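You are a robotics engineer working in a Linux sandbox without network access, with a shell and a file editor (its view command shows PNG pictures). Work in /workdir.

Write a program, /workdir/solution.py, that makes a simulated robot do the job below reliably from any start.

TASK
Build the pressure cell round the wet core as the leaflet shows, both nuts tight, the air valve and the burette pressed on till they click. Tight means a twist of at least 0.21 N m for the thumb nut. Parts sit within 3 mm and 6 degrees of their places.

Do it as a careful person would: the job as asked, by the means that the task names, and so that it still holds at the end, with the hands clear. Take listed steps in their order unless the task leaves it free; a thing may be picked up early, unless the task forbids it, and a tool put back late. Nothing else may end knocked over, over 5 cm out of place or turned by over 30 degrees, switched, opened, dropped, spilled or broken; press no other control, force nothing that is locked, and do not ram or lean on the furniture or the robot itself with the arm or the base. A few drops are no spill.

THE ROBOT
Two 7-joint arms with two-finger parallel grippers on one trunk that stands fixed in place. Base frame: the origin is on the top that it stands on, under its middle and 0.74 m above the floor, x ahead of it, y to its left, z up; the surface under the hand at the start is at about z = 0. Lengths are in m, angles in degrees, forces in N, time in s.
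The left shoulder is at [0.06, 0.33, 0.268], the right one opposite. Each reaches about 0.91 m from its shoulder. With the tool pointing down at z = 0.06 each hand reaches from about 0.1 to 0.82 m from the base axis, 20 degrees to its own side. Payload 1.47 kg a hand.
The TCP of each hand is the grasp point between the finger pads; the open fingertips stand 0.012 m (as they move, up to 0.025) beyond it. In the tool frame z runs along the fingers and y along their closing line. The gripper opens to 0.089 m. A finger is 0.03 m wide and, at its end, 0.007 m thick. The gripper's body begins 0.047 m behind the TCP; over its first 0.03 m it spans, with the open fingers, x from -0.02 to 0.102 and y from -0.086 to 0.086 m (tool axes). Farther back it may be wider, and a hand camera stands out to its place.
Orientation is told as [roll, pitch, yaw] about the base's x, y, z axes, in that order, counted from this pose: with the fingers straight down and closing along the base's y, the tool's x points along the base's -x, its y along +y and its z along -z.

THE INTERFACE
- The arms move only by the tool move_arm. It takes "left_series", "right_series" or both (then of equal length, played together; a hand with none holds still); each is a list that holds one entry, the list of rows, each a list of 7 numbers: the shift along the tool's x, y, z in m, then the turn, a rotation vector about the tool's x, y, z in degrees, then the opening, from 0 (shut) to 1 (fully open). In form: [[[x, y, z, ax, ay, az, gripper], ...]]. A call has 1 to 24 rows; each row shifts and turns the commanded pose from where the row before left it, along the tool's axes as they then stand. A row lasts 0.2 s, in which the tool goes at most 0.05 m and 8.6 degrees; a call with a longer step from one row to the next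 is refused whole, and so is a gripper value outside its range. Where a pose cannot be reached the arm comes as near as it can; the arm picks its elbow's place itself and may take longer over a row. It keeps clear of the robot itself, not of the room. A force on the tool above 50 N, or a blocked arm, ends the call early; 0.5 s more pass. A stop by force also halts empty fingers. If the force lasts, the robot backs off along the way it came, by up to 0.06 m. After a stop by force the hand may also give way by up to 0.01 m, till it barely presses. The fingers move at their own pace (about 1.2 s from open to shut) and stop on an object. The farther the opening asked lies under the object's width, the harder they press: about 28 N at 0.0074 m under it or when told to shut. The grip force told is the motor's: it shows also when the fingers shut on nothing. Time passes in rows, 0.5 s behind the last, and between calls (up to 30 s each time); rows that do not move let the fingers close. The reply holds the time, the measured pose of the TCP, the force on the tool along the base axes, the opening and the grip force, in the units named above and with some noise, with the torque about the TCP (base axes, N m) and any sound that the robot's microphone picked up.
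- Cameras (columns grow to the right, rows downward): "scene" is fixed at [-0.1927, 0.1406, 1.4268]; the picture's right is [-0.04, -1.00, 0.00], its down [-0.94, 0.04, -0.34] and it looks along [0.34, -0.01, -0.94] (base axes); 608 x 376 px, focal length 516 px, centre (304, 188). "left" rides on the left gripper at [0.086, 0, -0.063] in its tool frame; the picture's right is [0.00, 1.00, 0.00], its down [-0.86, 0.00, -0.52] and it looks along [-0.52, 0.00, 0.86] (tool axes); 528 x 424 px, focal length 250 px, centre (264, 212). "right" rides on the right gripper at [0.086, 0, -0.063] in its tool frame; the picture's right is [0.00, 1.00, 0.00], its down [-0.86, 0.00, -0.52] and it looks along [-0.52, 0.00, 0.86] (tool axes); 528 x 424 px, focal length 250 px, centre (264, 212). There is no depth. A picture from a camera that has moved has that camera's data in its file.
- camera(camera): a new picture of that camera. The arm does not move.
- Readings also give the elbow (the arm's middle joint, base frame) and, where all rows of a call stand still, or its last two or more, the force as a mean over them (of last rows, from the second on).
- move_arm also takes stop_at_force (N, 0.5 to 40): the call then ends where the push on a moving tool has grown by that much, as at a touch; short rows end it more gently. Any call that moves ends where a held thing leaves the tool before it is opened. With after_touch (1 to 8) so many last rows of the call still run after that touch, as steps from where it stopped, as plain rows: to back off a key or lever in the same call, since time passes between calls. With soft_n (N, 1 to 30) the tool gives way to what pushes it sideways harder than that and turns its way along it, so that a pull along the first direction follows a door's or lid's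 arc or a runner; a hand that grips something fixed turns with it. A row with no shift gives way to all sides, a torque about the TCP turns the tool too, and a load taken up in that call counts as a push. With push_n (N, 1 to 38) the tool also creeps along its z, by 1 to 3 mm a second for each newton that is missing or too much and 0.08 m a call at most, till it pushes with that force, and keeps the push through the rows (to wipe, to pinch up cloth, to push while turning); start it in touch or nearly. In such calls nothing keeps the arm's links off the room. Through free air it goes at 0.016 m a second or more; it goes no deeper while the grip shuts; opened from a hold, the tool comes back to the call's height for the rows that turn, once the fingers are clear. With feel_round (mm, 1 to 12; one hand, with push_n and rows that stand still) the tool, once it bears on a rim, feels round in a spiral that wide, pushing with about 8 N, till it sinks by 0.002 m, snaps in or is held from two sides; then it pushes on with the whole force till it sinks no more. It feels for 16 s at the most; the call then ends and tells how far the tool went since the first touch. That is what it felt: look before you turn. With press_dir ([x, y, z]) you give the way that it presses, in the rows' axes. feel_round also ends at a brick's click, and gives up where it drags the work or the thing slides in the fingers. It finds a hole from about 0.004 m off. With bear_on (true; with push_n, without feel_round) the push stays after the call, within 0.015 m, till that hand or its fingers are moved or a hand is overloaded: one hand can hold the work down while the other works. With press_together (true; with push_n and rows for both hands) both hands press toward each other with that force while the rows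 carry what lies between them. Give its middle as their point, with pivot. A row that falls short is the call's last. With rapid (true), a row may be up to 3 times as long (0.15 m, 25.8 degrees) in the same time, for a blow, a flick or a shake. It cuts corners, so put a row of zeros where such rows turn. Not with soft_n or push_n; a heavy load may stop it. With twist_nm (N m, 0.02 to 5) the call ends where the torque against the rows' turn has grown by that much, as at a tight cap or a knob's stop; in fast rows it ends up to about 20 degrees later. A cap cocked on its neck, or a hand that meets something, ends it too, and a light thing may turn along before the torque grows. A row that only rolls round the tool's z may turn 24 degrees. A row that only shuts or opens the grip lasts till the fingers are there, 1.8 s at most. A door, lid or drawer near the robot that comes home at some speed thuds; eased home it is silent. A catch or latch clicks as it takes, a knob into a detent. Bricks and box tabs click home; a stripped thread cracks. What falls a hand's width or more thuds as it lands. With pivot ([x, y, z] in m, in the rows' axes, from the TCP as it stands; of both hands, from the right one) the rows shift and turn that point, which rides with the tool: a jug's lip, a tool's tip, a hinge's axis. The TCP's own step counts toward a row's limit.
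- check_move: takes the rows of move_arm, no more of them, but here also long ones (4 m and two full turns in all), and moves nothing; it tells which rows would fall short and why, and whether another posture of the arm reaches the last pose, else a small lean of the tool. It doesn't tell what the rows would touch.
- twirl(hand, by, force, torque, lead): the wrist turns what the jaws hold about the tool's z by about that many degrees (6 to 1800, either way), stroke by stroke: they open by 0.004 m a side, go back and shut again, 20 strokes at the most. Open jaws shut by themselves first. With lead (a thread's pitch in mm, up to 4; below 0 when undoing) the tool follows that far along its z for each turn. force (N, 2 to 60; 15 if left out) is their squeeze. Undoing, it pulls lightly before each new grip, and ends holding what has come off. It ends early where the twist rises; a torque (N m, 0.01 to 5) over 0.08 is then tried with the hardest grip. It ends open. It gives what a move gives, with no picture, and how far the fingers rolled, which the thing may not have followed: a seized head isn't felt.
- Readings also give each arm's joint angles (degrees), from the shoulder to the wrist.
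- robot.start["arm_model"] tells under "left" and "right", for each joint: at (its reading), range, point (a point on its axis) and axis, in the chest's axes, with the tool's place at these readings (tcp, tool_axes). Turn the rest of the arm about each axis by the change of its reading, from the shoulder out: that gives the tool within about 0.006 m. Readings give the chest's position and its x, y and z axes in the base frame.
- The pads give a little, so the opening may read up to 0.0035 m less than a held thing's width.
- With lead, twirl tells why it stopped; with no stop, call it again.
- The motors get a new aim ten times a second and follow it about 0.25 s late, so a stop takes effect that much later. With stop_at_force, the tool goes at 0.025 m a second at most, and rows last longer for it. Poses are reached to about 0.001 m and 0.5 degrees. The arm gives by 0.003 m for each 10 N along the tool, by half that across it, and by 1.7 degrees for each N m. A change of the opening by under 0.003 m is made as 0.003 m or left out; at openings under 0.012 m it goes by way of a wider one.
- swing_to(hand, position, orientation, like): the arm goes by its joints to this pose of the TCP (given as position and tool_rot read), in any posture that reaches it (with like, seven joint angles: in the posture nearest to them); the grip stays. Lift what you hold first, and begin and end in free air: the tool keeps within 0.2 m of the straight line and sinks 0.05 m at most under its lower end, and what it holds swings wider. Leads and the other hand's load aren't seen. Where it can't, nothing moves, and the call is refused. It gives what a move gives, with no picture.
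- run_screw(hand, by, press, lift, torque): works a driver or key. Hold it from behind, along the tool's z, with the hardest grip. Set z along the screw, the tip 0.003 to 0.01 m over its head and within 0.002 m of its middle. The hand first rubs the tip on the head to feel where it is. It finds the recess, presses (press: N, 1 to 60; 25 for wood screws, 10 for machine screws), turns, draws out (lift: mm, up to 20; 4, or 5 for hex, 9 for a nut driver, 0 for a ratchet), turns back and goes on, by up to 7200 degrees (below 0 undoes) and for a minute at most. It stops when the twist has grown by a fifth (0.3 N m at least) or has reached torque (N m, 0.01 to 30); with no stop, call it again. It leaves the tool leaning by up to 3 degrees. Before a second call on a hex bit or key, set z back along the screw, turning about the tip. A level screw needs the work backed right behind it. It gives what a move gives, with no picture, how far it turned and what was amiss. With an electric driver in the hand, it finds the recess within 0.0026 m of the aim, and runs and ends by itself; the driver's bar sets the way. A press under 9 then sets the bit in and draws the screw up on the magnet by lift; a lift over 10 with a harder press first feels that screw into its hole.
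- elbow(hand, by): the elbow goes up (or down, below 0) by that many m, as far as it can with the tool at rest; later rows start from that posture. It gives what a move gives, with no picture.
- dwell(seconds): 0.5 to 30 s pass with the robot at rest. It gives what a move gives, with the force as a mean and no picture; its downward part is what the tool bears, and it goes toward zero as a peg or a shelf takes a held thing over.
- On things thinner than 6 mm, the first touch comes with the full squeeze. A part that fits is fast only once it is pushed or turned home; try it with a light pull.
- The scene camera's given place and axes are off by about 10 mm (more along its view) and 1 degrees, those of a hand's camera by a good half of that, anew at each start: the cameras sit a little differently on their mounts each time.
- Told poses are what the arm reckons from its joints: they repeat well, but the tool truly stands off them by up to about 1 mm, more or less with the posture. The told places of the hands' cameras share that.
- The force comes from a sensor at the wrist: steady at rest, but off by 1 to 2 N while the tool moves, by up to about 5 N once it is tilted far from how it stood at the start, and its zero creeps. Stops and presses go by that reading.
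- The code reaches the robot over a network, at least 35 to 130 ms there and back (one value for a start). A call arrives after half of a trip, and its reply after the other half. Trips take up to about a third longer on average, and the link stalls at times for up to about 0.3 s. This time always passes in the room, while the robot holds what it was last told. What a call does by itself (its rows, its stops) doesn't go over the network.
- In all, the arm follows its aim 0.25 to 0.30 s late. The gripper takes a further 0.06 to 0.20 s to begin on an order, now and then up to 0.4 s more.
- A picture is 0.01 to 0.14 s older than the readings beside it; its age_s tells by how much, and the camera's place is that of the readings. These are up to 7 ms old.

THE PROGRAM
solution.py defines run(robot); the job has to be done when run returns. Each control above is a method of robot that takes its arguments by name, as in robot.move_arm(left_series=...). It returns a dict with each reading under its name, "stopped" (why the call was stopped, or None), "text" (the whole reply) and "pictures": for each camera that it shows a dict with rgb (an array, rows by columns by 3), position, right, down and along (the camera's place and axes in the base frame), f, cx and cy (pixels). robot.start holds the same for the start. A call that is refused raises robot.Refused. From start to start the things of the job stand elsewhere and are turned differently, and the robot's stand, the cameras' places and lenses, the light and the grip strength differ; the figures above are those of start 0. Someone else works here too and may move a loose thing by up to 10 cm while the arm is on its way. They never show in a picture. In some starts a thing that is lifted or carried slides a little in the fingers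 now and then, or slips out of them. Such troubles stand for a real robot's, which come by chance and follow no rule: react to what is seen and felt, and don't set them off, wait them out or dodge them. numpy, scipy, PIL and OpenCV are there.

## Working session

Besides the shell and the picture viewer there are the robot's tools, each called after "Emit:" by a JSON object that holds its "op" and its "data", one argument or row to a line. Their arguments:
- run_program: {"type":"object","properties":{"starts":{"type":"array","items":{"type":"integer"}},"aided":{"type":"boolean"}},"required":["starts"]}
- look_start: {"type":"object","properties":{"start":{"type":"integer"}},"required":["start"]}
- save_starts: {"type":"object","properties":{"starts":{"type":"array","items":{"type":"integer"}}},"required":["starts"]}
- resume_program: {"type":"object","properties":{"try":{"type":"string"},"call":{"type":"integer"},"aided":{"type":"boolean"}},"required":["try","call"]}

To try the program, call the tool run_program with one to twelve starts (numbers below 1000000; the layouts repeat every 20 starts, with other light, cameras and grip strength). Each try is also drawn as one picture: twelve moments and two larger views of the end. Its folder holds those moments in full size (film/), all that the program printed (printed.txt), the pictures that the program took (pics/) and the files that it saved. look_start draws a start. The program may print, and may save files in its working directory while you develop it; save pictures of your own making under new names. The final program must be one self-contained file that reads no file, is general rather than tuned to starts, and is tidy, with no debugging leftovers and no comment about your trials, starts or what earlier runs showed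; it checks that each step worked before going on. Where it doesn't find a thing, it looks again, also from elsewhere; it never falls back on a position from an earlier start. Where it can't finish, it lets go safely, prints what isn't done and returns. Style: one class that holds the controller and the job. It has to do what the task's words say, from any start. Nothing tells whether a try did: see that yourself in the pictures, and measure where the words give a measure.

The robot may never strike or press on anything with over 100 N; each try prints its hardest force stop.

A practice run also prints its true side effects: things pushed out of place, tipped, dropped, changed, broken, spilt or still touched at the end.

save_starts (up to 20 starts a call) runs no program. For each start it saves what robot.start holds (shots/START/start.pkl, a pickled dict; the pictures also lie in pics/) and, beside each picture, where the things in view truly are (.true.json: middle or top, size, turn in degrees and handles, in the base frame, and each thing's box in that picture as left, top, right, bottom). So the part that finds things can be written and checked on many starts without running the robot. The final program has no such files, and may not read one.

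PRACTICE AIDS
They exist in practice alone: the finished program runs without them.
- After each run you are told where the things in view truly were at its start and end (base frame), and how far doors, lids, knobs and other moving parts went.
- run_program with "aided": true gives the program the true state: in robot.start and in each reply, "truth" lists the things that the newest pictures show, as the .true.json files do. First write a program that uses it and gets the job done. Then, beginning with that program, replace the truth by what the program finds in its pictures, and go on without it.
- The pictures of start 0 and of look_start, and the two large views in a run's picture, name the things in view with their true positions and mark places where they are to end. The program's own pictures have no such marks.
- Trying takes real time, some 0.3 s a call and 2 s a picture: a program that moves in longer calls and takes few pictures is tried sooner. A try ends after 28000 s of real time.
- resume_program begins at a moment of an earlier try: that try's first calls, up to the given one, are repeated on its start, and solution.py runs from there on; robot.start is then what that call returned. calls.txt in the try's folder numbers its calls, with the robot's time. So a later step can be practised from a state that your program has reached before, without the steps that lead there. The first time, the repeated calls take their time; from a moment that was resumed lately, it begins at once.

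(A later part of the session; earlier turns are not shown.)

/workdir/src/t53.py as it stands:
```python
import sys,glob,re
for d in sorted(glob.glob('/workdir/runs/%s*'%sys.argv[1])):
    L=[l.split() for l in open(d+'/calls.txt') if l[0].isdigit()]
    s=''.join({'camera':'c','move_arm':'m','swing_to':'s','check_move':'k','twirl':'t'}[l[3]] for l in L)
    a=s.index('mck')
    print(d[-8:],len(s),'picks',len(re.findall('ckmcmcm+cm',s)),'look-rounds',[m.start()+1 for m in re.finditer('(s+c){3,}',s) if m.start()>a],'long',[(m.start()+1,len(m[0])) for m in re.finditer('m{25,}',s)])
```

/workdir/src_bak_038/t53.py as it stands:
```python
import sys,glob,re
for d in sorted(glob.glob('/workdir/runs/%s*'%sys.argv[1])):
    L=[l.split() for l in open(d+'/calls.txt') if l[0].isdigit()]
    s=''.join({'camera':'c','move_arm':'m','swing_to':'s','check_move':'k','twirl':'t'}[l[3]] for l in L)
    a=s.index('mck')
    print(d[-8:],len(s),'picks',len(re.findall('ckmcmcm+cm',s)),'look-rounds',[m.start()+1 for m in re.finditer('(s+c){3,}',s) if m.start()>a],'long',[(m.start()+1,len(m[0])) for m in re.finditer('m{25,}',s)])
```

```bash
cd /workdir; cp solution.py src/old/solution_051.py; rm -rf src_bak_051; cp -r src src_bak_051; sed -n 420,930p solution.py | cut -c1-125 | head -c 29500
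```

```text
        shifts = Rotation.from_rotvec(-np.outer(np.arange(count) / count, turn)).apply(change[:3, 3] / count)
        return [[*shift, *np.degrees(turn / count), arm.opening / FULL_OPENING] for shift in shifts]

    def play(self, hand, rows, **options):
        """Runs rows and returns why they were stopped, or None."""
        for at in range(0, len(rows), 24):
            series = [np.array(rows[at:at + 24], float).tolist()]
            self.reply = self.robot.move_arm(**{hand + "_series": series}, **options)
            self.clicked |= any(word in str(self.reply.get("heard")) for word in ("snap", "click"))
            if self.reply["stopped"]:
                break
        return self.reply["stopped"]

    def move(self, hand, goal, step=0.04, force=None, rest=0):
        """Takes the tool straight to a pose; True if it got there, False if it was stopped."""
        arm = self.arms[hand]
        rows = self.rows_to(hand, goal, step) + [[0] * 6 + [arm.opening / FULL_OPENING]] * rest
        stopped = self.play(hand, rows, **({"stop_at_force": force} if force else {}))
        reached, way = self.tool(hand), goal[:3, 3] - arm.aim[:3, 3]
        if stopped and "row's line" in self.reply["text"] and length(way) > 1e-4:
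            goal = pose(*way * ((reached - goal)[:3, 3] @ way) / (way @ way)) @ goal
        elif stopped:
            goal = reached
        astray = length((reached - goal)[:3, 3]) > 0.005 or abs(reached - goal).max() > 0.04
        arm.aim = reached if astray else goal
        return not (stopped or astray)

    def settle(self, hand, goal):
        """Takes the tool to a pose and works off what it falls short; returns how far its aim is off."""
        offset = np.zeros(3)
        for _ in range(3):
            self.move(hand, pose(*offset) @ goal, rest=1)
            error = (goal - self.tool(hand))[:3, 3]
            if not 0.0002 < length(error[:2]) < 0.003:
                break
            offset += 0.8 * error
        return pose(*(self.arms[hand].aim - self.tool(hand))[:3, 3])

    def bumped(self):
        return "force" in (self.reply["stopped"] or "")

    def rise(self, hand, hold):
        """Lifts the tool clear of the work; where it catches, it is eased out a little to one side or another."""
        goal = self.above(self.arms[hand].aim, hold)
        self.move(hand, goal)
        caught = self.tool(hand)
        for shift in TAPS[-16::4]:
            if self.bumped():
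                self.move(hand, shift @ caught, 0.002, force=8)
                self.move(hand, shift @ goal, 0.005, force=12)

    def grip(self, hand, opening):
        """Sets the fingers and returns the opening that they come to."""
        arm = self.arms[hand]
        arm.opening = float(np.clip(opening, 0, FULL_OPENING))
        if self.play(hand, [[0] * 6 + [arm.opening / FULL_OPENING]]):
            arm.aim = self.tool(hand)
        return self.width(hand)

    def width(self, hand):
        return float(self.read(hand, "gripper_width"))

    def swing(self, hand, joints, goal=None):
        goal = self.forward(hand, joints[None])[0][0] if goal is None else goal
        angles = Rotation.from_matrix((goal @ DOWN)[:3, :3]).as_euler("xyz", degrees=True)
        try:
            self.reply = self.robot.swing_to(hand=hand, position=goal[:3, 3].tolist(), orientation=angles.tolist(),
                                             like=joints.tolist())
        except self.robot.Refused:
            return False
        self.bumps += self.bumped()
        arrived = not self.reply["stopped"] and length((self.tool(hand) - goal)[:3, 3]) < 0.005
        self.arms[hand].aim = goal if arrived else self.tool(hand)
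        return arrived

    def vias(self, hand, ends):
        """Postures by which the arm might get from one posture to another."""
        tools = self.forward(hand, ends)[0]
        raised = self.postures(hand, [pose(z=z) @ tool for z in (0.08, 0.17) for tool in tools], np.tile(ends, (2, 1)))
        folded = [[bearing, shoulder, 0, elbow, 0, 180 - shoulder - elbow, roll]
                  for bearing in np.linspace(*ends[:, 0], 3) for roll in np.linspace(*ends[:, 6], 3)
                  for shoulder, elbow in ((-35, 120), (-10, 95), (5, 70))]
        scatter = np.random.default_rng(0).uniform([-15, -45, -40, -20, -70], [15, 10, 10, 20, 70], (120, 5))
        strewn = np.linspace(*ends, len(scatter))
        strewn[:, [0, 1, 3, 5, 6]] += scatter
        strewn[:, 5] -= scatter[:, 1] + scatter[:, 2]
        vias, (low, high) = np.vstack([raised, folded, strewn]), np.transpose(self.arms[hand].model["range"])
        return vias[((vias > low + 4) & (vias < high - 4)).all(1)]

    def routes(self, hand, end):
        """Yields lists of postures that lead to the end through free air, the short ones first."""
        arm, start = self.arms[hand], self.joints(hand)
        load, known = arm.load and (arm.load.grasp, arm.load.shape), {}

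        def gaps(joints):
            return self.clearance(hand, joints, self.width(hand), load, floor=self.floor)

        def free(i, j, margin):
            """Whether a swing keeps this margin, or nearly what the nearer of its ends has."""
            if (i, j) not in known:
                known[i, j] = gaps(np.linspace(nodes[i], nodes[j], int(abs(nodes[j] - nodes[i]).max() / 5) + 3))
            return known[i, j].min() > min(margin, known[i, j][[0, -1]].min() - 0.003)

        nodes = np.array([start, end])
        if free(0, 1, 0.025):
            yield [end]
        nodes = np.vstack([nodes, self.vias(hand, nodes)])
        nodes = nodes[(gaps(nodes) > 0.015) | (np.arange(len(nodes)) < 2)]
        for margin in (0.025, 0.008):
            costs = length(nodes[:, None] - nodes) + 60
            for _ in range(300):
                onward, path = dijkstra(costs, indices=1, return_predecessors=True)[1], [0]
                if onward[0] < 0:
                    break
                while path[-1] != 1:
                    path.append(onward[path[-1]])
                legs = sorted(zip(path, path[1:]), key=lambda leg: leg not in known)
                blocked = next((leg for leg in legs if not free(*leg, margin)), None)
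                if blocked is None:
                    yield list(nodes[path[1:]])
                i, j = blocked or legs[0]
                costs[i, j] = costs[j, i] = np.inf

    def swing_along(self, hand, joints, goal=None):
        """Swings the arm to a posture through free air; False where no way is found or the arm is stopped."""
        if self.bumps >= MOST_BUMPS:
            return False
        for route in islice(self.routes(hand, joints), 3):
            before, vias = self.joints(hand), []
            for start, end in zip([before] + route, route):
                vias += list(np.linspace(start, end, int(abs(end - start)[0] / 70) + 2)[1:])
            if all(self.swing(hand, via) for via in vias[:-1]) and self.swing(hand, joints, goal):
                return True
            if abs(self.joints(hand) - before).max() > 1:
                break
        return False

    def park(self, hand):
        """Draws an arm back over its own foot."""
        arm = self.arms[hand]
        if not arm.parked:
            rests = np.array([[bearing, *REST[1:6], roll] for bearing in range(-45, 46, 15)
                              for roll in (self.joints(hand)[6], -130, 0, 130)])
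            merits = np.minimum(self.clearance(hand, rests, arm.opening, planning=True), 0.08)
            merits -= 2e-4 * abs(rests[:, 0]) + 3e-5 * abs(rests[:, 6] - self.joints(hand)[6])
            arm.parked = any(self.swing_along(hand, rests[best]) for best in np.argsort(-merits)[:3])
        return arm.parked

    def travel(self, hand, joints, goal):
        """Parks the other arm and swings this one to a tool pose, in the given posture."""
        if not self.park(self.other(hand)) and not self.arms[hand].load and self.park(hand):
            self.park(self.other(hand))
        self.arms[hand].parked = False
        return self.swing_along(hand, joints, goal)

    def look_at(self, hand, target, distance, bearing, slant):
        """Takes a picture of a point from about this side; None where no such place is free."""
        goals = [pose(*target, bearing + turn, -lean) @ DOWN @ pose(z=-distance - back, yaw=90)
                 @ inverse(self.arms[hand].mount)
                 for turn in (0, 20, -20, 45, -45, 80, -80, 130, -130, 180)
                 for back in (0, 0.06) for lean in (slant, 25, 40)]
        joints = self.postures(hand, goals)
        gaps = self.clearance(hand, joints, self.arms[hand].opening, planning=True, floor=self.floor)
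        for best in np.flatnonzero(gaps > 0.03)[:12:4]:
            if self.travel(hand, joints[best], goals[best]):
                return self.look(hand)
        return None

    # ------------------------------------------------------------ planning

    @staticmethod
    def stance(frame):
        """1 for a part that stands upright, 0 for one that lies and -1 for one that is upside down."""
        return round(frame[2, 2])

    def on_edge(self, part):
        return part.kind in SHALLOW and self.stance(part.pose) == 0

    def styles(self, part):
        """Ways to take a part, with what each costs."""
        hold, stance = part.kind.hold, self.stance(part.pose)
        if self.on_edge(part):
            return {Style(TOPPLE._replace(low=TOPPLE.low - abs(tilt) / 3000, wall=face * side * TOPPLE.wall),
                          180 + 90 * side, tilt): abs(tilt) / 40 for tilt in range(-30, 31, 15)
                    for side in (1, -1) for face in ((1,) if part.kind is COLLAR else (1, -1))}
        if stance < 0 and part.kind is COLLAR:
            return {Style(COLLAR_FROM_BELOW, yaw, tilt, 0.011 * np.sign(tilt)): abs(tilt - 45) / 100
                    for yaw in YAWS for tilt in (35, 45, 55, -35)}
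        hold = hold._replace(final=not part.askew)
        deep = hold._replace(low=0.002)
        if stance == 0:
            ways = [(deep, 0, 0)]
            if part.kind is VALVE:
                ways += [(deep._replace(pinch=0.013, final=False), 0, 0.1), (VALVE_BY_ENDS, 90, 0.3),
                         (VALVE_BY_ENDS._replace(low=0.0085), 90, 0.5)]
            return {Style(each, yaw + turn, tilt): cost + abs(tilt - 38) / 200
                    for each, yaw, cost in ways for turn in (0, 180) for tilt in range(-50, 51, 5)}
        hold = hold if stance == 1 else deep
        leaning = deep._replace(final=False) if part.kind in SHALLOW else hold
        ways = [(hold, 0, 0)] + [(hold, 0, aside) for aside in (0.009, -0.009) if not hold.wall]
        ways += [(leaning, tilt, 0) for tilt in (15, -15, 30, -30, 45, -45) if not hold.wall or abs(tilt) < 45]
        return {Style(each, yaw, tilt, aside): abs(tilt) / 40 + 70 * abs(aside)
                for yaw in YAWS for each, tilt, aside in ways}

    def grasp_pose(self, part, style):
        """The tool pose that takes a part in this style."""
        (hold, yaw, tilt, aside), stance = style, self.stance(part.pose)
        depth = {1: hold.pinch, 0: part.shape[0].half[0], -1: height(part.shape) - hold.pinch}[stance] - hold.low
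        cos, sin = np.cos(np.radians(tilt)), abs(np.sin(np.radians(tilt)))
        if not (aside or hold.wall):
            aside = np.sign(tilt) * np.clip(0.015 - depth / (cos + sin), 0, 0.011)
        along = self.fingertip(hold.width) - (depth - (0.015 - np.sign(tilt) * aside) * sin) / cos
        bearing, lean = heading(part.pose[:, 2]), incline(part.pose) - 90 * (1 - stance)
        level = pose(*(part.pose @ pose(z=hold.pinch))[:3, 3], bearing, lean) @ pose(yaw=-bearing * abs(stance))
        return level @ pose(yaw=yaw, pitch=tilt) @ DOWN @ pose(aside, -hold.wall, -along)

    def grasp(self, tool, part):
        """A part's pose in the tool's frame. One that is upside down is spun so that it lies down under the tool."""
        result = inverse(tool) @ part.pose
        return result @ pose(yaw=heading(result[2])) if self.stance(part.pose) < 0 else result

    @staticmethod
    def above(tool, hold):
        """The pose over a tool pose from which the arm may swing with a part."""
        return pose(z=max(0.195 + hold.low - tool[2, 3], 0.08)) @ tool

    def rate(self, hand, tools, part, hold, opening):
        """For tool poses at the work: a merit up to 2, or -inf where they won't do, and the posture above."""
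        alive, gaps, strain = np.arange(len(tools)), np.full(len(tools), 0.025), np.zeros(len(tools))
        stages = [[pose(z=z) @ tool for tool in tools] for z in (0.001, 0.025, 0.06)]
        postures, seeds = np.zeros((len(tools), 7)), None
        for goals in np.array(stages + [[self.above(tool, hold) for tool in tools]]):
            joints = postures[alive] = self.postures(hand, goals[alive], seeds)
            gaps[alive] = np.minimum(gaps[alive], self.clearance(hand, joints, opening, None, [part], planning=True))
            beyond = np.c_[55 - joints[:, 3], joints[:, 3] - 160, abs(joints[:, 6]) - 150, 20 - abs(joints[:, 5])]
            strain[alive] = np.fmax(strain[alive], np.maximum(beyond, 0).sum(1))
            alive = np.flatnonzero(gaps > 0.001)
            seeds = postures[alive]
        effort = abs(np.nan_to_num(postures) - self.joints(hand)).max(1) / 2000
        return np.where(gaps > 0.001, 1 + gaps / 0.025 - strain / 100 - effort, -np.inf), postures

    def placings(self, hand, part, hold, grasp, goals):
        """(merit, goal, posture above it) for the goals at which a hand can set a part down, the best first."""
        tools = pose(z=0.003 if hold.wall else 0) @ goals @ inverse(grasp)
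        usable = tools[:, 2, 2] < -0.4
        if not usable.any():
            return []
        merits, postures = self.rate(hand, tools[usable], part, hold, hold.wide - 0.005)
        return sorted((row for row in zip(merits, goals[usable], postures) if row[0] > 0), key=first, reverse=True)

    def destinations(self, part, seat):
        """Yields sets of poses for a part, the better sets first.

        They are at its seat, upright at clear spots, lying there so that it can be stood up next, and lying anyhow.
        """
        yield np.array([seat @ pose(yaw=yaw) for yaw in ((0, 180) if part.kind is HEAD else YAWS)])
        inside = CELL * cv2.distanceTransform(np.pad(self.table, 1).astype(np.uint8), cv2.DIST_L2, 3)[1:-1, 1:-1]
        merit = np.minimum(np.minimum(self.distance(GROUND, self.bodies([part])), inside - 0.05), 0.08)
        merit -= 0.15 * length(GROUND - self.base[:3, 3])
        for arm in self.arms.values():
            merit -= np.maximum(0.28 - length(GROUND - arm.shoulder * [1, 1, 0]), 0)
        spots = []
        for _ in range(3):
            spots.append(GROUND.reshape(-1, 3)[merit.argmax()])
            merit[length(GROUND - spots[-1]) < 0.1] = -np.inf
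        yield np.array([pose(*spot, yaw) for spot in spots for yaw in YAWS])
        if self.stance(part.pose) < 1:
            goals = np.array([pose(*spot, yaw) @ self.laid(part.kind) for spot in spots for yaw in YAWS])
            lying = [SimpleNamespace(**dict(vars(part), pose=goal)) for goal in goals]
            style = min(self.styles(lying[0]).items(), key=itemgetter(1))[0]
            tools = [self.grasp_pose(each, style) for each in lying]
            yield goals[np.max([self.rate(hand, tools, part, style.hold, style.hold.wide)[0] for hand in HANDS], 0) > 0]
            yield goals

    def plan(self, part, seat, shunned):
        """The hand and style to take a part with, so that it can be set down too, and the posture over it; or None."""
        costs, options = self.styles(part), []
        for hand, hold in product(HANDS, {style.hold for style in costs}):
            styles = [style for style in costs if style.hold == hold and (hand, style) not in shunned]
            tools = [self.grasp_pose(part, style) for style in styles]
            if styles:
                merits, postures = self.rate(hand, tools, part, hold, hold.wide)
                options += [(merit - costs[style] - 0.1 * self.arms[hand].parked, hand, style, tool, posture)
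                            for merit, style, tool, posture in zip(merits, styles, tools, postures) if merit > -np.inf]
        options.sort(key=first, reverse=True)
        if options and self.on_edge(part):
            return itemgetter(1, 2, 4)(options[0])
        round_about = self.stance(part.pose) and part.kind is not HEAD
        for detour, goals in enumerate(self.destinations(part, seat)):
            best, known = (-np.inf,), {}
            for merit, hand, style, tool, posture in options:
                key = hand, style._replace(yaw=0) if round_about else style
                if (detour or style.hold.final) and merit + 1.9 > best[0] and key not in known:
                    known[key] = self.placings(hand, part, style.hold, self.grasp(tool, part), goals)
                    if known[key]:
                        best = max(best, (merit + known[key][0][0], hand, style, posture), key=first)
            if best[0] > -np.inf:
                return best[1:]
        return None

    # ------------------------------------------------------------ pictures

    def table_hue(self, name, hues):
        """The hue in which a camera shows the table: the commonest green in its pictures so far."""
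        self.greens[name] += np.histogram2d(*hues.T, GREENS)[0]
        choices = np.stack(np.meshgrid(*(edges[1:] - 0.005 for edges in GREENS), indexing="ij"), -1)
        merits = cv2.GaussianBlur(self.greens[name], (0, 0), 1.5) * np.exp(-8 * choices.sum(-1))
        usual = choices.reshape(-1, 2)[merits.argmax()]
        for _ in range(2):
            near = hues[length(hues - usual) < 0.04]
            usual = np.median(near, 0) if len(near) > 5000 else usual
        return usual

    def paints(self, name, rgb):
        """The paints that each pixel of a camera's picture may show."""
        logs = np.log(cv2.GaussianBlur(rgb.astype(np.float32), (0, 0), 0.7) + 6)
        light, hue = logs[..., 1], logs[..., ::2] - logs[..., 1:2]
        hue -= self.table_hue(name, hue[light > 3.7])
        level, size = light, light.shape[::-1]
        for _ in range(2):
            weight = ((length(hue) < 0.06) & (abs(light - level) < 0.15)).astype(np.float32)
            small = cv2.resize(np.dstack([weight * light, weight]), None, fx=1 / 8, fy=1 / 8,
                               interpolation=cv2.INTER_AREA)
            sums = cv2.GaussianBlur(small, (0, 0), 2.5) + 0.02 * cv2.GaussianBlur(small, (0, 0), 12)
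            sums += 1e-4 * small.mean((0, 1)) + 1e-9
            level = cv2.resize(sums[..., 0] / sums[..., 1], size)
        tones = np.dstack([light - level, hue])
        result = np.where((length(hue) < 0.065) & (abs(tones[..., 0]) < 0.45), TABLE, ANY)
        for paint, ranges in TONES.items():
            result += paint * ((cv2.inRange(tones, *np.transpose(ranges)) > 0) & (result != TABLE))
        return result.astype(np.uint16)

    def make_view(self, name, picture):
        rgb = np.asarray(picture["rgb"], np.uint8)
        view = SimpleNamespace(name=name, rgb=rgb, frame=self.camera_pose(picture), f=picture["f"], fingers=[],
                               centre=np.array([picture["cx"], picture["cy"]]) - 0.5, paints=self.paints(name, rgb))
        if name in HANDS:
            view.frame = self.tool(name)
            view.fingers = [(view.frame, self.finger_shape(min(self.width(name), FULL_OPENING)))]
        balls = [self.arm_balls(hand, self.joints(hand)[None], FULL_OPENING) for hand in HANDS]
        view.balls = np.vstack([np.c_[middles[0], radii][:ARM_BALLS - 4 if hand == name else None]
                                for hand, (middles, radii) in zip(HANDS, balls)])
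        return view

    def look(self, hand):
        self.views.append(self.make_view(hand, self.robot.camera(camera=hand)["pictures"][hand]))
        return self.views[-1]

    def camera(self, view):
        return view.frame @ self.arms[view.name].mount if view.name in HANDS else view.frame

    def project(self, view, points):
        """Pixel places and depths of points."""
        camera = self.camera(view)
        local = (points - camera[:3, 3]) @ camera[:3, :3]
        depth = np.maximum(local[..., 2], 1e-3)
        return view.f * local[..., :2] / depth[..., None] + view.centre, depth

    @staticmethod
    def outline(shape, eye, pitch):
        """Points at this pitch, and their tangents, on the edges and flanks of a shape as an eye sees it."""
        points, tangents = [], []

        def line(a, b):
            count = int(length(b - a) / pitch)
            points.append(a + np.outer((np.arange(count) + 0.5) / max(count, 1), b - a))
            tangents.append(np.tile(b - a, (count, 1)))

        for middle, half, bore, _ in shape:
            if bore is None:
                for axis, signs in product(range(3), product((-1, 1), repeat=2)):
                    line(*(middle + half * np.insert(signs, axis, end) for end in (-1, 1)))
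                continue
            for radius, z in product((half[0], bore), {round(-half[2], 3), round(half[2], 3)}):
                angles = np.linspace(0, 2 * np.pi, int(2 * np.pi * radius / pitch), endpoint=False)
                ring = np.c_[np.cos(angles), np.sin(angles), 0 * angles]
                points.append(middle + radius * ring + [0, 0, np.sign(z) * half[2]])
                tangents.append(np.cross([0, 0, 1], ring))
            away = (eye - middle)[:2]
            for side in (-1, 1) if length(away) > half[0] else ():
                angle = np.radians(heading(away)) + side * np.arccos(half[0] / length(away))
                line(*(middle + half * [np.cos(angle), np.sin(angle), end] for end in (-1, 1)))
        tangents = np.vstack(tangents)
        return np.vstack(points), tangents / length(tangents)[:, None]

    def edges(self, view, frame, shape, others, reach):
        """Looks for a body's edges within so many pixels of where they should show.

        Returns how far off they are, how sure that is, the points on the body,
        and by how many pixels they go across the edge for each metre that they move.
        """
        camera = self.camera(view)
        eye, local_eye = camera[:3, 3], (inverse(frame) @ camera)[:3, 3]
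        points, tangents = self.outline(shape, local_eye, 3 * max(length(local_eye), 0.08) / view.f)
        rays = carry(frame, points) - eye
        pixels, depths = self.project(view, eye + rays)
        shown = ((pixels > reach + 3) & (pixels < 2 * view.centre - reach - 3)).all(1)
        shown &= self.trace(eye, rays, [(frame, shape)], -0.0003)[0] >= 1
        shown &= self.trace(eye, rays, others, -0.0003)[0] >= 1
        shown &= self.trace(eye, rays, view.fingers, 0.0015)[0] >= 1
        if not shown.any():
            return np.zeros(0), np.zeros(0), np.zeros((0, 3)), np.zeros((0, 3))
        rays, pixels = rays[shown], pixels[shown]
        across = np.cross(rays, tangents[shown] @ frame[:3, :3].T) + 1e-12
        across /= length(across @ camera[:3, :2])[:, None]
        normals = across @ camera[:3, :2]

        steps = np.arange(-reach - 1, reach + 1.01, 0.5)
        profile = 0
        for aside in (-1, 0, 1):
            places = (pixels + aside * normals[:, ::-1] * [1, -1])[:, None] + steps[:, None] * normals[:, None]
            profile += cv2.remap(view.rgb, places.astype(np.float32), None, cv2.INTER_LINEAR).astype(float) / 3
        profile = np.sqrt(profile + 10)
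        steps, contrast = steps[2:-2], length(profile[:, 4:] - profile[:, :-4])
        peaks = np.pad(contrast[:, 1:-1] >= np.maximum(contrast[:, :-2], contrast[:, 2:]), ((0, 0), (1, 1)))
        best = np.clip((peaks * contrast * np.exp(-2 * (steps / reach) ** 2)).argmax(1), 1, len(steps) - 2)
        before, top, after = (contrast[np.arange(len(best)), best + i] for i in (-1, 0, 1))
        offsets = steps[best] + 0.25 * (after - before) / np.maximum(2 * top - before - after, 1e-6)
        sure = peaks.any(1) * np.clip((top - 0.35) / 0.8, 0, 1)
        return np.clip(offsets, -reach, reach), sure, eye + rays, across * view.f / depths[shown, None]

    def fit(self, frame, shape, views, slack, reaches, others=(), pivot=None, calibrate=False):
        """Fits a body's edges to pictures; returns its pose and the share of its edges that are found.

        The slack tells how far it may shift (m) and turn (rad) about the axes of the pivot, which are
        the room's if none is given. With calibrate, the mounts of the hands' cameras are fitted along.
        """
        def slope(axes, points, pull):
            return np.c_[pull @ axes[:3, :3], np.cross(points - axes[:3, 3], pull) @ axes[:3, :3]]

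        pivot = pose(*frame[:3, 3]) if pivot is None else pivot
        slack = np.r_[slack, ([0.007] * 3 + [0.01] * 3) * 2 if calibrate else np.zeros(12)]
        total, share = np.zeros(18), 0.0
        for reach in reaches:
            rows = [np.zeros((0, 20))]
            for view in views:
                offsets, sure, *found = self.edges(view, frame, shape, others, reach)
                by_camera = [-slope(self.camera(view), *found) * (view.name == hand) for hand in HANDS]
                rows.append(np.c_[offsets, sure, np.hstack([slope(pivot, *found)] + by_camera) * slack])
            rows = np.vstack(rows)
            if len(rows) < 8:
                return frame, 0.0
            offsets, sure, slopes, step = rows[:, 0], rows[:, 1], rows[:, 2:], np.zeros(18)
            for _ in range(6):
                weights = 0.3 * sure / (1 + ((offsets - slopes @ step) / (0.25 * reach)) ** 2)
                step = np.linalg.solve(slopes.T * weights @ slopes + np.eye(18), slopes.T * weights @ offsets - total)
            share = np.mean((sure > 0.2) * (abs(offsets - slopes @ step) < 1))
            total += step
            body, *mounts = (nudge(part) for part in (step * slack).reshape(3, 6))
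            frame, pivot = pivot @ body @ inverse(pivot) @ frame, pivot @ body
            for hand, change in zip(HANDS, mounts):
                self.arms[hand].mount = self.arms[hand].mount @ change
        return frame, share

    # ------------------------------------------------------------- finding

    def uncovered(self, view, bodies, overlaid=False):
        """A picture's paints, with nought where the robot or one of these bodies shows.

        If the bodies may be overlaid, all but the leaflet count as table where they show their own paints.
        """
        cover = np.zeros(view.paints.shape, np.uint16)
        angles = np.arange(12) * np.pi / 6
        ring = np.c_[np.cos(angles), np.sin(angles), 0 * angles]
        rims = np.vstack([ring + [0, 0, 1], ring - [0, 0, 1]])
        corners = np.array(list(product((-1, 1), repeat=3)))
        globe = np.vstack([ring, 0.7 * rims, [0, 0, 1], [0, 0, -1]])
        clouds = [(ball[:3] + 1.1 * ball[3] * globe, ANY) for ball in view.balls]
        clouds += [(carry(frame, middle + (half + 0.0015) * (corners if bore is None else rims)), paint)
                   for frame, shape in bodies + view.fingers for middle, half, bore, paint in shape]
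        for cloud, paint in clouds:
            pixels, depths = self.project(view, cloud)
            pixels = np.round(pixels[depths > 0.005]).astype(np.int32)
            if len(pixels) > 2:
                cover |= cv2.fillConvexPoly(np.zeros_like(cover), cv2.convexHull(pixels), paint)
        if overlaid:
            return np.where(cover & view.paints, np.uint16(TABLE), view.paints) * (cover & (ANY | PAPER) == 0)
        return view.paints * (cover == 0)

    def sample(self, view, paints, points):
        pixels, depths = self.project(view, points)
        pixels[depths < 0.01] = -1
        return cv2.remap(paints, pixels.astype(np.float32), None, cv2.INTER_NEAREST)

    def spots(self, sights, shape, region, levels):
        """Yields points over a region where the paints of a shape gather, the likeliest first.

        With each come the pictures that show it best.
        """
        wanted, spread, merits = sum({solid.paint for solid in shape} - {ANY}), 0.7 * length(shape[0].half[:2]), []
        for level in levels:
            shown = np.array([self.sample(view, paints, GROUND + [0, 0, level]) for view, paints in sights])
            looks = (shown > 0).sum(0) + 0.5
            share, foreign = (region * (shown & wanted > 0).sum(0) / looks) ** 1.5, (shown > ANY).sum(0) / looks
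            near, far, clutter = (cv2.GaussianBlur(image, (0, 0), times * spread / CELL, borderType=cv2.BORDER_CONSTANT)
                                  for image, times in ((share, 1), (share, 2), (foreign, 3)))
            merits.append((near - far) * (1 - clutter) ** 4)
        merit = np.max(merits, 0)
        peaks = (merit == cv2.dilate(merit, np.ones((7, 7)))) & (merit > 0.001) & region
        points = GROUND + np.take(levels, np.argmax(merits, 0))[..., None] * [0, 0, 1]
        for point in points[peaks][np.argsort(-merit[peaks])]:
            ends = np.array([[[*point[:2], 0], [*point[:2], height(shape)]]])
            ranks = [length(self.camera(view)[:3, 3] - point) + (self.sample(view, paints, ends) == 0).sum()
                     for view, paints in sights]
            yield point, [sights[i] for i in np.argsort(ranks)[:5]]

    def match(self, sights, frame, shape, span, mounted=False):
        """Slides a body over the table by up to a span; returns its best score, from 0 to 1, and that pos
```

Emit:
{"op": "run_program", "data": {
  "starts": [268,269,270,271,272,273,274,275,276,277,278,279]
}}

```text
start 268: the program ran to its end; ended at 972 s after 466 calls; force stops 0; side effects: none; picture: runs/051_start268/film.png
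truly, at the start (base frame, m): porous disc middle [0.454, 0.097, 0.006], turned -50.0 degrees; seal sleeve middle [0.42, 0.379, 0.008], turned -133.0 degrees; wet core middle [0.562, 0.283, 0.025], turned 16.0 degrees; seal collar middle [0.23, 0.338, 0.007], turned 157.0 degrees; cell head middle [0.216, 0.134, 0.018], turned -109.0 degrees; spacer middle [0.136, -0.042, 0.005], turned 29.0 degrees; spacer middle [0.117, -0.128, 0.005], turned -154.0 degrees; air valve middle [0.385, 0.191, 0.011], turned -45.0 degrees; burette middle [0.066, -0.097, 0.064], turned 127.0 degrees; thumb nut middle [0.269, -0.147, 0.008], turned -61.0 degrees; thumb nut middle [0.341, -0.069, 0.008], turned 14.0 degrees; leaflet middle [0.541, -0.107, 0.133], turned -136.0 degrees
truly, at the end (base frame, m): seal sleeve middle [0.343, 0.11, 0.042], turned 168.0 degrees; wet core middle [0.343, 0.11, 0.066], turned -43.0 degrees; seal collar middle [0.343, 0.11, 0.089], turned 111.0 degrees; cell head middle [0.343, 0.109, 0.114], turned -135.0 degrees; spacer middle [0.376, 0.143, 0.113], turned 67.0 degrees; spacer middle [0.31, 0.076, 0.113], turned -139.0 degrees; air valve middle [0.343, 0.109, 0.144], turned -147.0 degrees; burette middle [0.269, 0.035, 0.092], turned 113.0 degrees; thumb nut middle [0.376, 0.143, 0.126], turned -53.0 degrees; thumb nut middle [0.31, 0.076, 0.126], turned -31.0 degrees

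start 269: the program ran to its end; ended at 893 s after 413 calls; force stops 0; side effects: none; picture: runs/051_start269/film.png
truly, at the start (base frame, m): porous disc middle [0.48, 0.299, 0.006], turned -88.0 degrees; seal sleeve middle [0.572, 0.377, 0.008], turned -50.0 degrees; wet core middle [0.556, 0.243, 0.025], turned -163.0 degrees; seal collar middle [0.278, 0.392, 0.007], turned 29.0 degrees; cell head middle [0.351, 0.268, 0.018], turned -138.0 degrees; spacer middle [0.371, 0.05, 0.005], turned 29.0 degrees; spacer middle [0.538, 0.071, 0.005], turned 29.0 degrees; air valve middle [0.447, 0.068, 0.011], turned -58.0 degrees; burette middle [0.188, 0.042, 0.064], turned 116.0 degrees; thumb nut middle [0.243, 0.105, 0.008], turned 112.0 degrees; thumb nut middle [0.265, 0.043, 0.008], turned -21.0 degrees; leaflet middle [0.554, -0.123, 0.133], turned -136.0 degrees
truly, at the end (base frame, m): seal sleeve middle [0.415, 0.18, 0.042], turned -112.0 degrees; wet core middle [0.415, 0.179, 0.066], turned 123.0 degrees; seal collar middle [0.414, 0.179, 0.089], turned -17.0 degrees; cell head middle [0.415, 0.18, 0.113], turned -135.0 degrees; spacer middle [0.381, 0.147, 0.112], turned 103.0 degrees; spacer middle [0.447, 0.214, 0.112], turned 67.0 degrees; air valve middle [0.415, 0.18, 0.144], turned -151.0 degrees; burette middle [0.339, 0.106, 0.092], turned -154.0 degrees; thumb nut middle [0.38, 0.147, 0.125], turned -129.0 degrees; thumb nut middle [0.447, 0.214, 0.125], turned 160.0 degrees

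start 270: the program ran to its end; ended at 1067 s after 524 calls; force stops 0; side effects: none; picture: runs/051_start270/film.png
truly, at the start (base frame, m): porous disc middle [0.461, 0.341, 0.006], turned 85.0 degrees; seal sleeve middle [0.62, 0.184, 0.008], turned 127.0 degrees; wet core middle [0.793, 0.35, 0.025], turned 179.0 degrees; seal collar middle [0.714, 0.147, 0.007], turned -121.0 degrees; cell head middle [0.325, 0.231, 0.018], turned -120.0 degrees; spacer middle [0.396, 0.057, 0.005], turned 74.0 degrees; air valve middle [0.476, 0.047, 0.011], turned -102.0 degrees; burette middle [0.253, 0.072, 0.064], turned 117.0 degrees; thumb nut middle [0.507, 0.099, 0.008], turned 156.0 degrees; thumb nut middle [0.262, -0.032, 0.008], turned -2.0 degrees; leaflet middle [0.517, -0.127, 0.133], turned -134.0 degrees
truly, at the end (base frame, m): seal sleeve middle [0.414, 0.18, 0.042], turned 95.0 degrees; wet core middle [0.414, 0.18, 0.066], turned -139.0 degrees; seal collar middle [0.413, 0.18, 0.089], turned 50.0 degrees; cell head middle [0.414, 0.18, 0.113], turned -135.0 degrees; spacer middle [0.447, 0.214, 0.112], turned -68.0 degrees; spacer middle [0.381, 0.147, 0.112], turned -22.0 degrees; air valve middle [0.414, 0.18, 0.144], turned -61.0 degrees; burette middle [0.339, 0.106, 0.092], turned 177.0 degrees; thumb nut middle [0.38, 0.147, 0.125], turned -87.0 degrees; thumb nut middle [0.447, 0.214, 0.125], turned 101.0 degrees

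start 271: the program ran to its end; ended at 993 s after 486 calls; force stops 1, the hardest at 53 N; side effects: none; picture: runs/051_start271/film.png
truly, at the start (base frame, m): porous disc middle [0.514, 0.337, 0.006], turned 112.0 degrees; seal sleeve middle [0.39, 0.35, 0.008], turned 40.0 degrees; wet core middle [0.651, 0.344, 0.025], turned 43.0 degrees; seal collar middle [0.486, 0.098, 0.007], turned -70.0 degrees; cell head middle [0.36, -0.024, 0.018], turned -28.0 degrees; spacer middle [0.251, 0.236, 0.005], turned -173.0 degrees; spacer middle [0.239, -0.063, 0.005], turned -33.0 degrees; air valve middle [0.299, -0.12, 0.011], turned 145.0 degrees; burette middle [0.202, -0.014, 0.064], turned 133.0 degrees; thumb nut middle [0.269, 0.11, 0.008], turned -65.0 degrees; thumb nut middle [0.108, 0.114, 0.008], turned 19.0 degrees; leaflet middle [0.645, -0.014, 0.133], turned -140.0 degrees
truly, at the end (base frame, m): seal sleeve middle [0.414, 0.181, 0.042], turned 39.0 degrees; wet core middle [0.414, 0.18, 0.066], turned 73.0 degrees; seal collar middle [0.415, 0.18, 0.089], turned -74.0 degrees; cell head middle [0.414, 0.18, 0.113], turned 45.0 degrees; spacer middle [0.381, 0.148, 0.112], turned -68.0 degrees; spacer middle [0.448, 0.214, 0.112], turned 22.0 degrees; air valve middle [0.414, 0.18, 0.144], turned -16.0 degrees; burette middle [0.339, 0.106, 0.092], turned 178.0 degrees; thumb nut middle [0.447, 0.214, 0.125], turned -12.0 degrees; thumb nut middle [0.38, 0.147, 0.125], turned 123.0 degrees

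start 272: the program ran to its end; ended at 882 s after 392 calls; force stops 0; side effects: none; picture: runs/051_start272/film.png
truly, at the start (base frame, m): porous disc middle [0.6, 0.433, 0.006], turned 139.0 degrees; seal sleeve middle [0.67, 0.239, 0.008], turned -166.0 degrees; wet core middle [0.443, 0.056, 0.025], turned 11.0 degrees; seal collar middle [0.533, 0.137, 0.007], turned 24.0 degrees; cell head middle [0.41, 0.357, 0.018], turned -94.0 degrees; spacer middle [0.248, 0.048, 0.005], turned 32.0 degrees; spacer middle [0.303, 0.157, 0.005], turned 146.0 degrees; air valve middle [0.184, -0.116, 0.011], turned -172.0 degrees; burette middle [0.264, -0.014, 0.064], turned 170.0 degrees; thumb nut middle [0.338, 0.196, 0.008], turned -31.0 degrees; thumb nut middle [0.313, -0.038, 0.008], turned 41.0 degrees; leaflet middle [0.531, -0.122, 0.133], turned -129.0 degrees
truly, at the end (base frame, m): seal sleeve middle [0.414, 0.181, 0.042], turned 165.0 degrees; wet core middle [0.414, 0.18, 0.066], turned 10.0 degrees; seal collar middle [0.413, 0.181, 0.089], turned 10.0 degrees; cell head middle [0.414, 0.179, 0.113], turned -135.0 degrees; spacer middle [0.381, 0.147, 0.112], turned 52.0 degrees; air valve middle [0.414, 0.18, 0.144], turned 46.0 degrees; burette middle [0.339, 0.106, 0.092], turned -175.0 degrees; thumb nut middle [0.447, 0.214, 0.125], turned 118.0 degrees; thumb nut middle [0.38, 0.147, 0.125], turned 141.0 degrees

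start 273: the program ran to its end; ended at 844 s after 376 calls; force stops 0; side effects: none; picture: runs/051_start273/film.png
truly, at the start (base frame, m): porous disc middle [0.468, 0.408, 0.006], turned -99.0 degrees; seal sleeve middle [0.451, 0.102, 0.008], turned -93.0 degrees; wet core middle [0.39, 0.518, 0.025], turned -165.0 degrees; seal collar middle [0.613, 0.408, 0.007], turned -109.0 degrees; cell head middle [0.239, 0.185, 0.018], turned 55.0 degrees; spacer middle [0.361, -0.008, 0.005], turned 110.0 degrees; air valve middle [0.368, -0.127, 0.011], turned -155.0 degrees; burette middle [0.125, -0.024, 0.064], turned 130.0 degrees; thumb nut middle [0.209, 0.06, 0.008], turned 12.0 degrees; thumb nut middle [0.276, -0.065, 0.008], turned -96.0 degrees; leaflet middle [0.621, 0.013, 0.133], turned -141.0 degrees
truly, at the end (base frame, m): seal sleeve middle [0.414, 0.18, 0.042], turned -18.0 degrees; wet core middle [0.414, 0.18, 0.066], turned 180.0 degrees; seal collar middle [0.414, 0.18, 0.089], turned -110.0 degrees; cell head middle [0.415, 0.18, 0.113], turned 45.0 degrees; spacer middle [0.381, 0.147, 0.112], turned -112.0 degrees; air valve middle [0.415, 0.18, 0.144], turned 30.0 degrees; burette middle [0.339, 0.106, 0.092], turned -156.0 degrees; thumb nut middle [0.38, 0.147, 0.125], turned 130.0 degrees; thumb nut middle [0.447, 0.214, 0.125], turned 78.0 degrees

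start 274: the program ran to its end; ended at 915 s after 417 calls; force stops 0; side effects: none; picture: runs/051_start274/film.png
truly, at the start (base frame, m): porous disc middle [0.33, -0.069, 0.006], turned -124.0 degrees; seal sleeve middle [0.232, 0.312, 0.008], turned -79.0 degrees; wet core middle [0.313, 0.448, 0.025], turned 39.0 degrees; seal collar middle [0.171, 0.193, 0.007], turned 41.0 degrees; cell head middle [0.117, -0.039, 0.018], turned 73.0 degrees; spacer middle [0.04, -0.153, 0.005], turned -127.0 degrees; spacer middle [0.283, 0.148, 0.005], turned 161.0 degrees; air valve middle [0.012, -0.208, 0.011], turned 89.0 degrees; burette middle [0.259, -0.203, 0.064], turned -163.0 degrees; thumb nut middle [0.285, -0.268, 0.008], turned -89.0 degrees; thumb nut middle [0.351, -0.179, 0.008], turned -64.0 degrees; leaflet middle [0.503, 0.019, 0.133], turned -95.0 degrees
truly, at the end (base frame, m): seal sleeve middle [0.215, 0.07, 0.042], turned 146.0 degrees; wet core middle [0.214, 0.07, 0.066], turned 23.0 degrees; seal collar middle [0.214, 0.069, 0.089], turned 53.0 degrees; cell head middle [0.216, 0.07, 0.113], turned 90.0 degrees; spacer middle [0.215, 0.023, 0.112], turned 82.0 degrees; spacer middle [0.216, 0.117, 0.112], turned -154.0 degrees; air valve middle [0.215, 0.071, 0.145], turned 15.0 degrees; burette middle [0.215, -0.035, 0.092], turned -163.0 degrees; thumb nut middle [0.215, 0.117, 0.125], turned 2.0 degrees; thumb nut middle [0.215, 0.023, 0.125], turned 122.0 degrees

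start 275: the program ran to its end; ended at 887 s after 409 calls; force stops 0; side effects: none; picture: runs/051_start275/film.png
truly, at the start (base frame, m): porous disc middle [0.524, 0.43, 0.006], turned 166.0 degrees; seal sleeve middle [0.403, 0.354, 0.008], turned -24.0 degrees; wet core middle [0.52, 0.285, 0.025], turned 106.0 degrees; seal collar middle [0.681, 0.319, 0.007], turned 92.0 degrees; cell head middle [0.297, 0.176, 0.018], turned -144.0 degrees; spacer middle [0.403, 0.017, 0.005], turned 11.0 degrees; spacer middle [0.266, 0.042, 0.005], turned 8.0 degrees; air valve middle [0.468, 0.051, 0.011], turned -177.0 degrees; burette middle [0.32, -0.055, 0.064], turned 161.0 degrees; thumb nut middle [0.144, 0.083, 0.008], turned -49.0 degrees; thumb nut middle [0.502, 0.089, 0.008], turned -159.0 degrees; leaflet middle [0.536, -0.086, 0.133], turned -133.0 degrees
truly, at the end (base frame, m): seal sleeve middle [0.414, 0.18, 0.042], turned -56.0 degrees; wet core middle [0.415, 0.179, 0.066], turned 107.0 degrees; seal collar middle [0.415, 0.18, 0.089], turned 35.0 degrees; cell head middle [0.414, 0.18, 0.113], turned -135.0 degrees; spacer middle [0.381, 0.147, 0.112], turned 146.0 degrees; air valve middle [0.414, 0.18, 0.144], turned 62.0 degrees; burette middle [0.339, 0.106, 0.092], turned 161.0 degrees; thumb nut middle [0.447, 0.214, 0.125], turned 82.0 degrees; thumb nut middle [0.38, 0.147, 0.125], turned -73.0 degrees

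start 276: the program ran to its end; ended at 992 s after 532 calls; force stops 0; side effects: none; picture: runs/051_start276/film.png
truly, at the start (base frame, m): seal sleeve middle [0.351, 0.389, 0.008], turned 86.0 degrees; wet core middle [0.315, 0.232, 0.025], turned 152.0 degrees; seal collar middle [0.112, 0.231, 0.007], turned 66.0 degrees; cell head middle [0.091, 0.087, 0.018], turned -82.0 degrees; spacer middle [0.02, 0.208, 0.005], turned -63.0 degrees; spacer middle [0.365, 0.086, 0.005], turned -95.0 degrees; air valve middle [0.277, 0.109, 0.011], turned 7.0 degrees; burette middle [0.234, -0.173, 0.064], turned 155.0 degrees; thumb nut middle [0.312, -0.002, 0.008], turned 169.0 degrees; leaflet middle [0.521, 0.003, 0.133], turned -87.0 degrees
truly, at the end (base frame, m): seal sleeve middle [0.216, 0.12, 0.042], turned 35.0 degrees; wet core middle [0.216, 0.12, 0.066], turned 136.0 degrees; seal collar middle [0.216, 0.12, 0.089], turned 36.0 degrees; cell head middle [0.216, 0.121, 0.113], turned -90.0 degrees; spacer middle [0.216, 0.073, 0.112], turned -114.0 degrees; air valve middle [0.215, 0.121, 0.144], turned -26.0 degrees; burette middle [0.215, 0.015, 0.092], turned -130.0 degrees; thumb nut middle [0.215, 0.073, 0.125], turned -73.0 degrees; thumb nut middle [0.215, 0.167, 0.125], turned -163.0 degrees

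start 277: the program ran to its end; ended at 880 s after 411 calls; force stops 0; side effects: none; picture: runs/051_start277/film.png
truly, at the start (base frame, m): porous disc middle [0.246, 0.392, 0.006], turned 81.0 degrees; seal sleeve middle [0.559, 0.309, 0.008], turned -36.0 degrees; wet core middle [0.31, 0.463, 0.025], turned -43.0 degrees; seal collar middle [0.22, 0.194, 0.007], turned -94.0 degrees; cell head middle [0.002, 0.197, 0.018], turned -103.0 degrees; spacer middle [0.329, -0.218, 0.005], turned -8.0 degrees; spacer middle [0.218, -0.03, 0.005], turned 45.0 degrees; air valve middle [0.275, -0.051, 0.011], turned 109.0 degrees; burette middle [0.061, -0.052, 0.064], turned 134.0 degrees; thumb nut middle [0.186, -0.276, 0.008], turned 51.0 degrees; leaflet middle [0.525, -0.07, 0.133], turned -135.0 degrees
truly, at the end (base frame, m): seal sleeve middle [0.272, 0.11, 0.042], turned -21.0 degrees; wet core middle [0.273, 0.11, 0.066], turned -55.0 degrees; seal collar middle [0.272, 0.11, 0.089], turned -116.0 degrees; cell head middle [0.273, 0.109, 0.113], turned -135.0 degrees; spacer middle [0.306, 0.143, 0.112], turned 143.0 degrees; spacer middle [0.239, 0.075, 0.112], turned -22.0 degrees; air valve middle [0.273, 0.109, 0.144], turned -53.0 degrees; burette middle [0.198, 0.035, 0.092], turned 104.0 degrees; thumb nut middle [0.239, 0.076, 0.125], turned 154.0 degrees; thumb nut middle [0.305, 0.143, 0.125], turned 173.0 degrees

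start 278: the program ran to its end; ended at 1048 s after 502 calls; force stops 0; side effects: none; picture: runs/051_start278/film.png
truly, at the start (base frame, m): porous disc middle [0.388, 0.414, 0.006], turned -11.0 degrees; seal sleeve middle [0.604, 0.294, 0.008], turned 143.0 degrees; wet core middle [0.28, 0.385, 0.025], turned -45.0 degrees; seal collar middle [0.516, 0.244, 0.007], turned -106.0 degrees; cell head middle [0.22, 0.27, 0.018], turned 61.0 degrees; spacer middle [0.075, -0.017, 0.005], turned -75.0 degrees; spacer middle [0.193, 0.01, 0.005], turned 119.0 degrees; air valve middle [0.431, 0.179, 0.011], turned -148.0 degrees; burette middle [0.247, -0.016, 0.064], turned 169.0 degrees; thumb nut middle [0.269, -0.213, 0.008], turned -180.0 degrees; thumb nut middle [0.156, 0.074, 0.008], turned -95.0 degrees; leaflet middle [0.527, -0.03, 0.133], turned -143.0 degrees
truly, at the end (base frame, m): seal sleeve middle [0.343, 0.179, 0.042], turned 97.0 degrees; wet core middle [0.343, 0.179, 0.066], turned -140.0 degrees; seal collar middle [0.343, 0.179, 0.089], turned -121.0 degrees; cell head middle [0.343, 0.181, 0.113], turned 46.0 degrees; spacer middle [0.377, 0.213, 0.112], turned -9.0 degrees; spacer middle [0.311, 0.147, 0.112], turned 152.0 degrees; air valve middle [0.343, 0.181, 0.144], turned -17.0 degrees; burette middle [0.269, 0.106, 0.092], turned 27.0 degrees; thumb nut middle [0.376, 0.214, 0.125], turned 39.0 degrees; thumb nut middle [0.31, 0.147, 0.125], turned 74.0 degrees

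start 279: the program ran to its end; ended at 852 s after 378 calls; force stops 0; side effects: none; picture: runs/051_start279/film.png
truly, at the start (base frame, m): porous disc middle [0.382, 0.28, 0.006], turned 59.0 degrees; seal sleeve middle [0.534, 0.428, 0.008], turned 107.0 degrees; wet core middle [0.512, 0.317, 0.025], turned -3.0 degrees; seal collar middle [0.646, 0.367, 0.007], turned -105.0 degrees; cell head middle [0.365, 0.428, 0.018], turned -78.0 degrees; spacer middle [0.318, 0.209, 0.005], turned -132.0 degrees; spacer middle [0.181, -0.147, 0.005], turned -167.0 degrees; air valve middle [0.408, 0.037, 0.011], turned -164.0 degrees; burette middle [0.164, -0.013, 0.064], turned 161.0 degrees; thumb nut middle [0.147, 0.052, 0.008], turned 156.0 degrees; thumb nut middle [0.431, 0.102, 0.008], turned 107.0 degrees; leaflet middle [0.61, -0.026, 0.133], turned -133.0 degrees
truly, at the end (base frame, m): seal sleeve middle [0.414, 0.181, 0.042], turned 32.0 degrees; wet core middle [0.414, 0.181, 0.066], turned -18.0 degrees; seal collar middle [0.414, 0.181, 0.089], turned -164.0 degrees; cell head middle [0.414, 0.18, 0.113], turned -135.0 degrees; spacer middle [0.38, 0.147, 0.112], turned 157.0 degrees; air valve middle [0.414, 0.18, 0.144], turned -29.0 degrees; burette middle [0.339, 0.106, 0.092], turned -154.0 degrees; thumb nut middle [0.38, 0.147, 0.125], turned -43.0 degrees; thumb nut middle [0.447, 0.214, 0.125], turned -124.0 degrees
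```

```bash
cd /workdir; for d in runs/051_*; do echo "== $d: $(cat $d/printed.txt | tr '\n' '|' | cut -c1-400)"; done; python src/t53.py 051 2>&1 | cut -c1-260
```

```text
== runs/051_start268: 
== runs/051_start269: 
== runs/051_start270: 
== runs/051_start271: 
== runs/051_start272: 
== runs/051_start273: 
== runs/051_start274: 
== runs/051_start275: 
== runs/051_start276: 
== runs/051_start277: 
== runs/051_start278: 
== runs/051_start279: 
start268 466 picks 13 look-rounds [] long [(161, 25), (204, 26)]
start269 413 picks 12 look-rounds [102] long []
start270 524 picks 15 look-rounds [130, 171, 210, 374] long [(233, 26)]
start271 486 picks 12 look-rounds [] long [(83, 26), (418, 37)]
start272 392 picks 11 look-rounds [] long []
start273 376 picks 11 look-rounds [] long []
start274 417 picks 11 look-rounds [] long [(135, 25)]
start275 409 picks 11 look-rounds [] long [(130, 31)]
start276 532 picks 14 look-rounds [] long [(190, 35)]
start277 411 picks 12 look-rounds [] long []
start278 502 picks 13 look-rounds [282, 376, 431, 468] long [(130, 30)]
start279 378 picks 11 look-rounds [] long []
```

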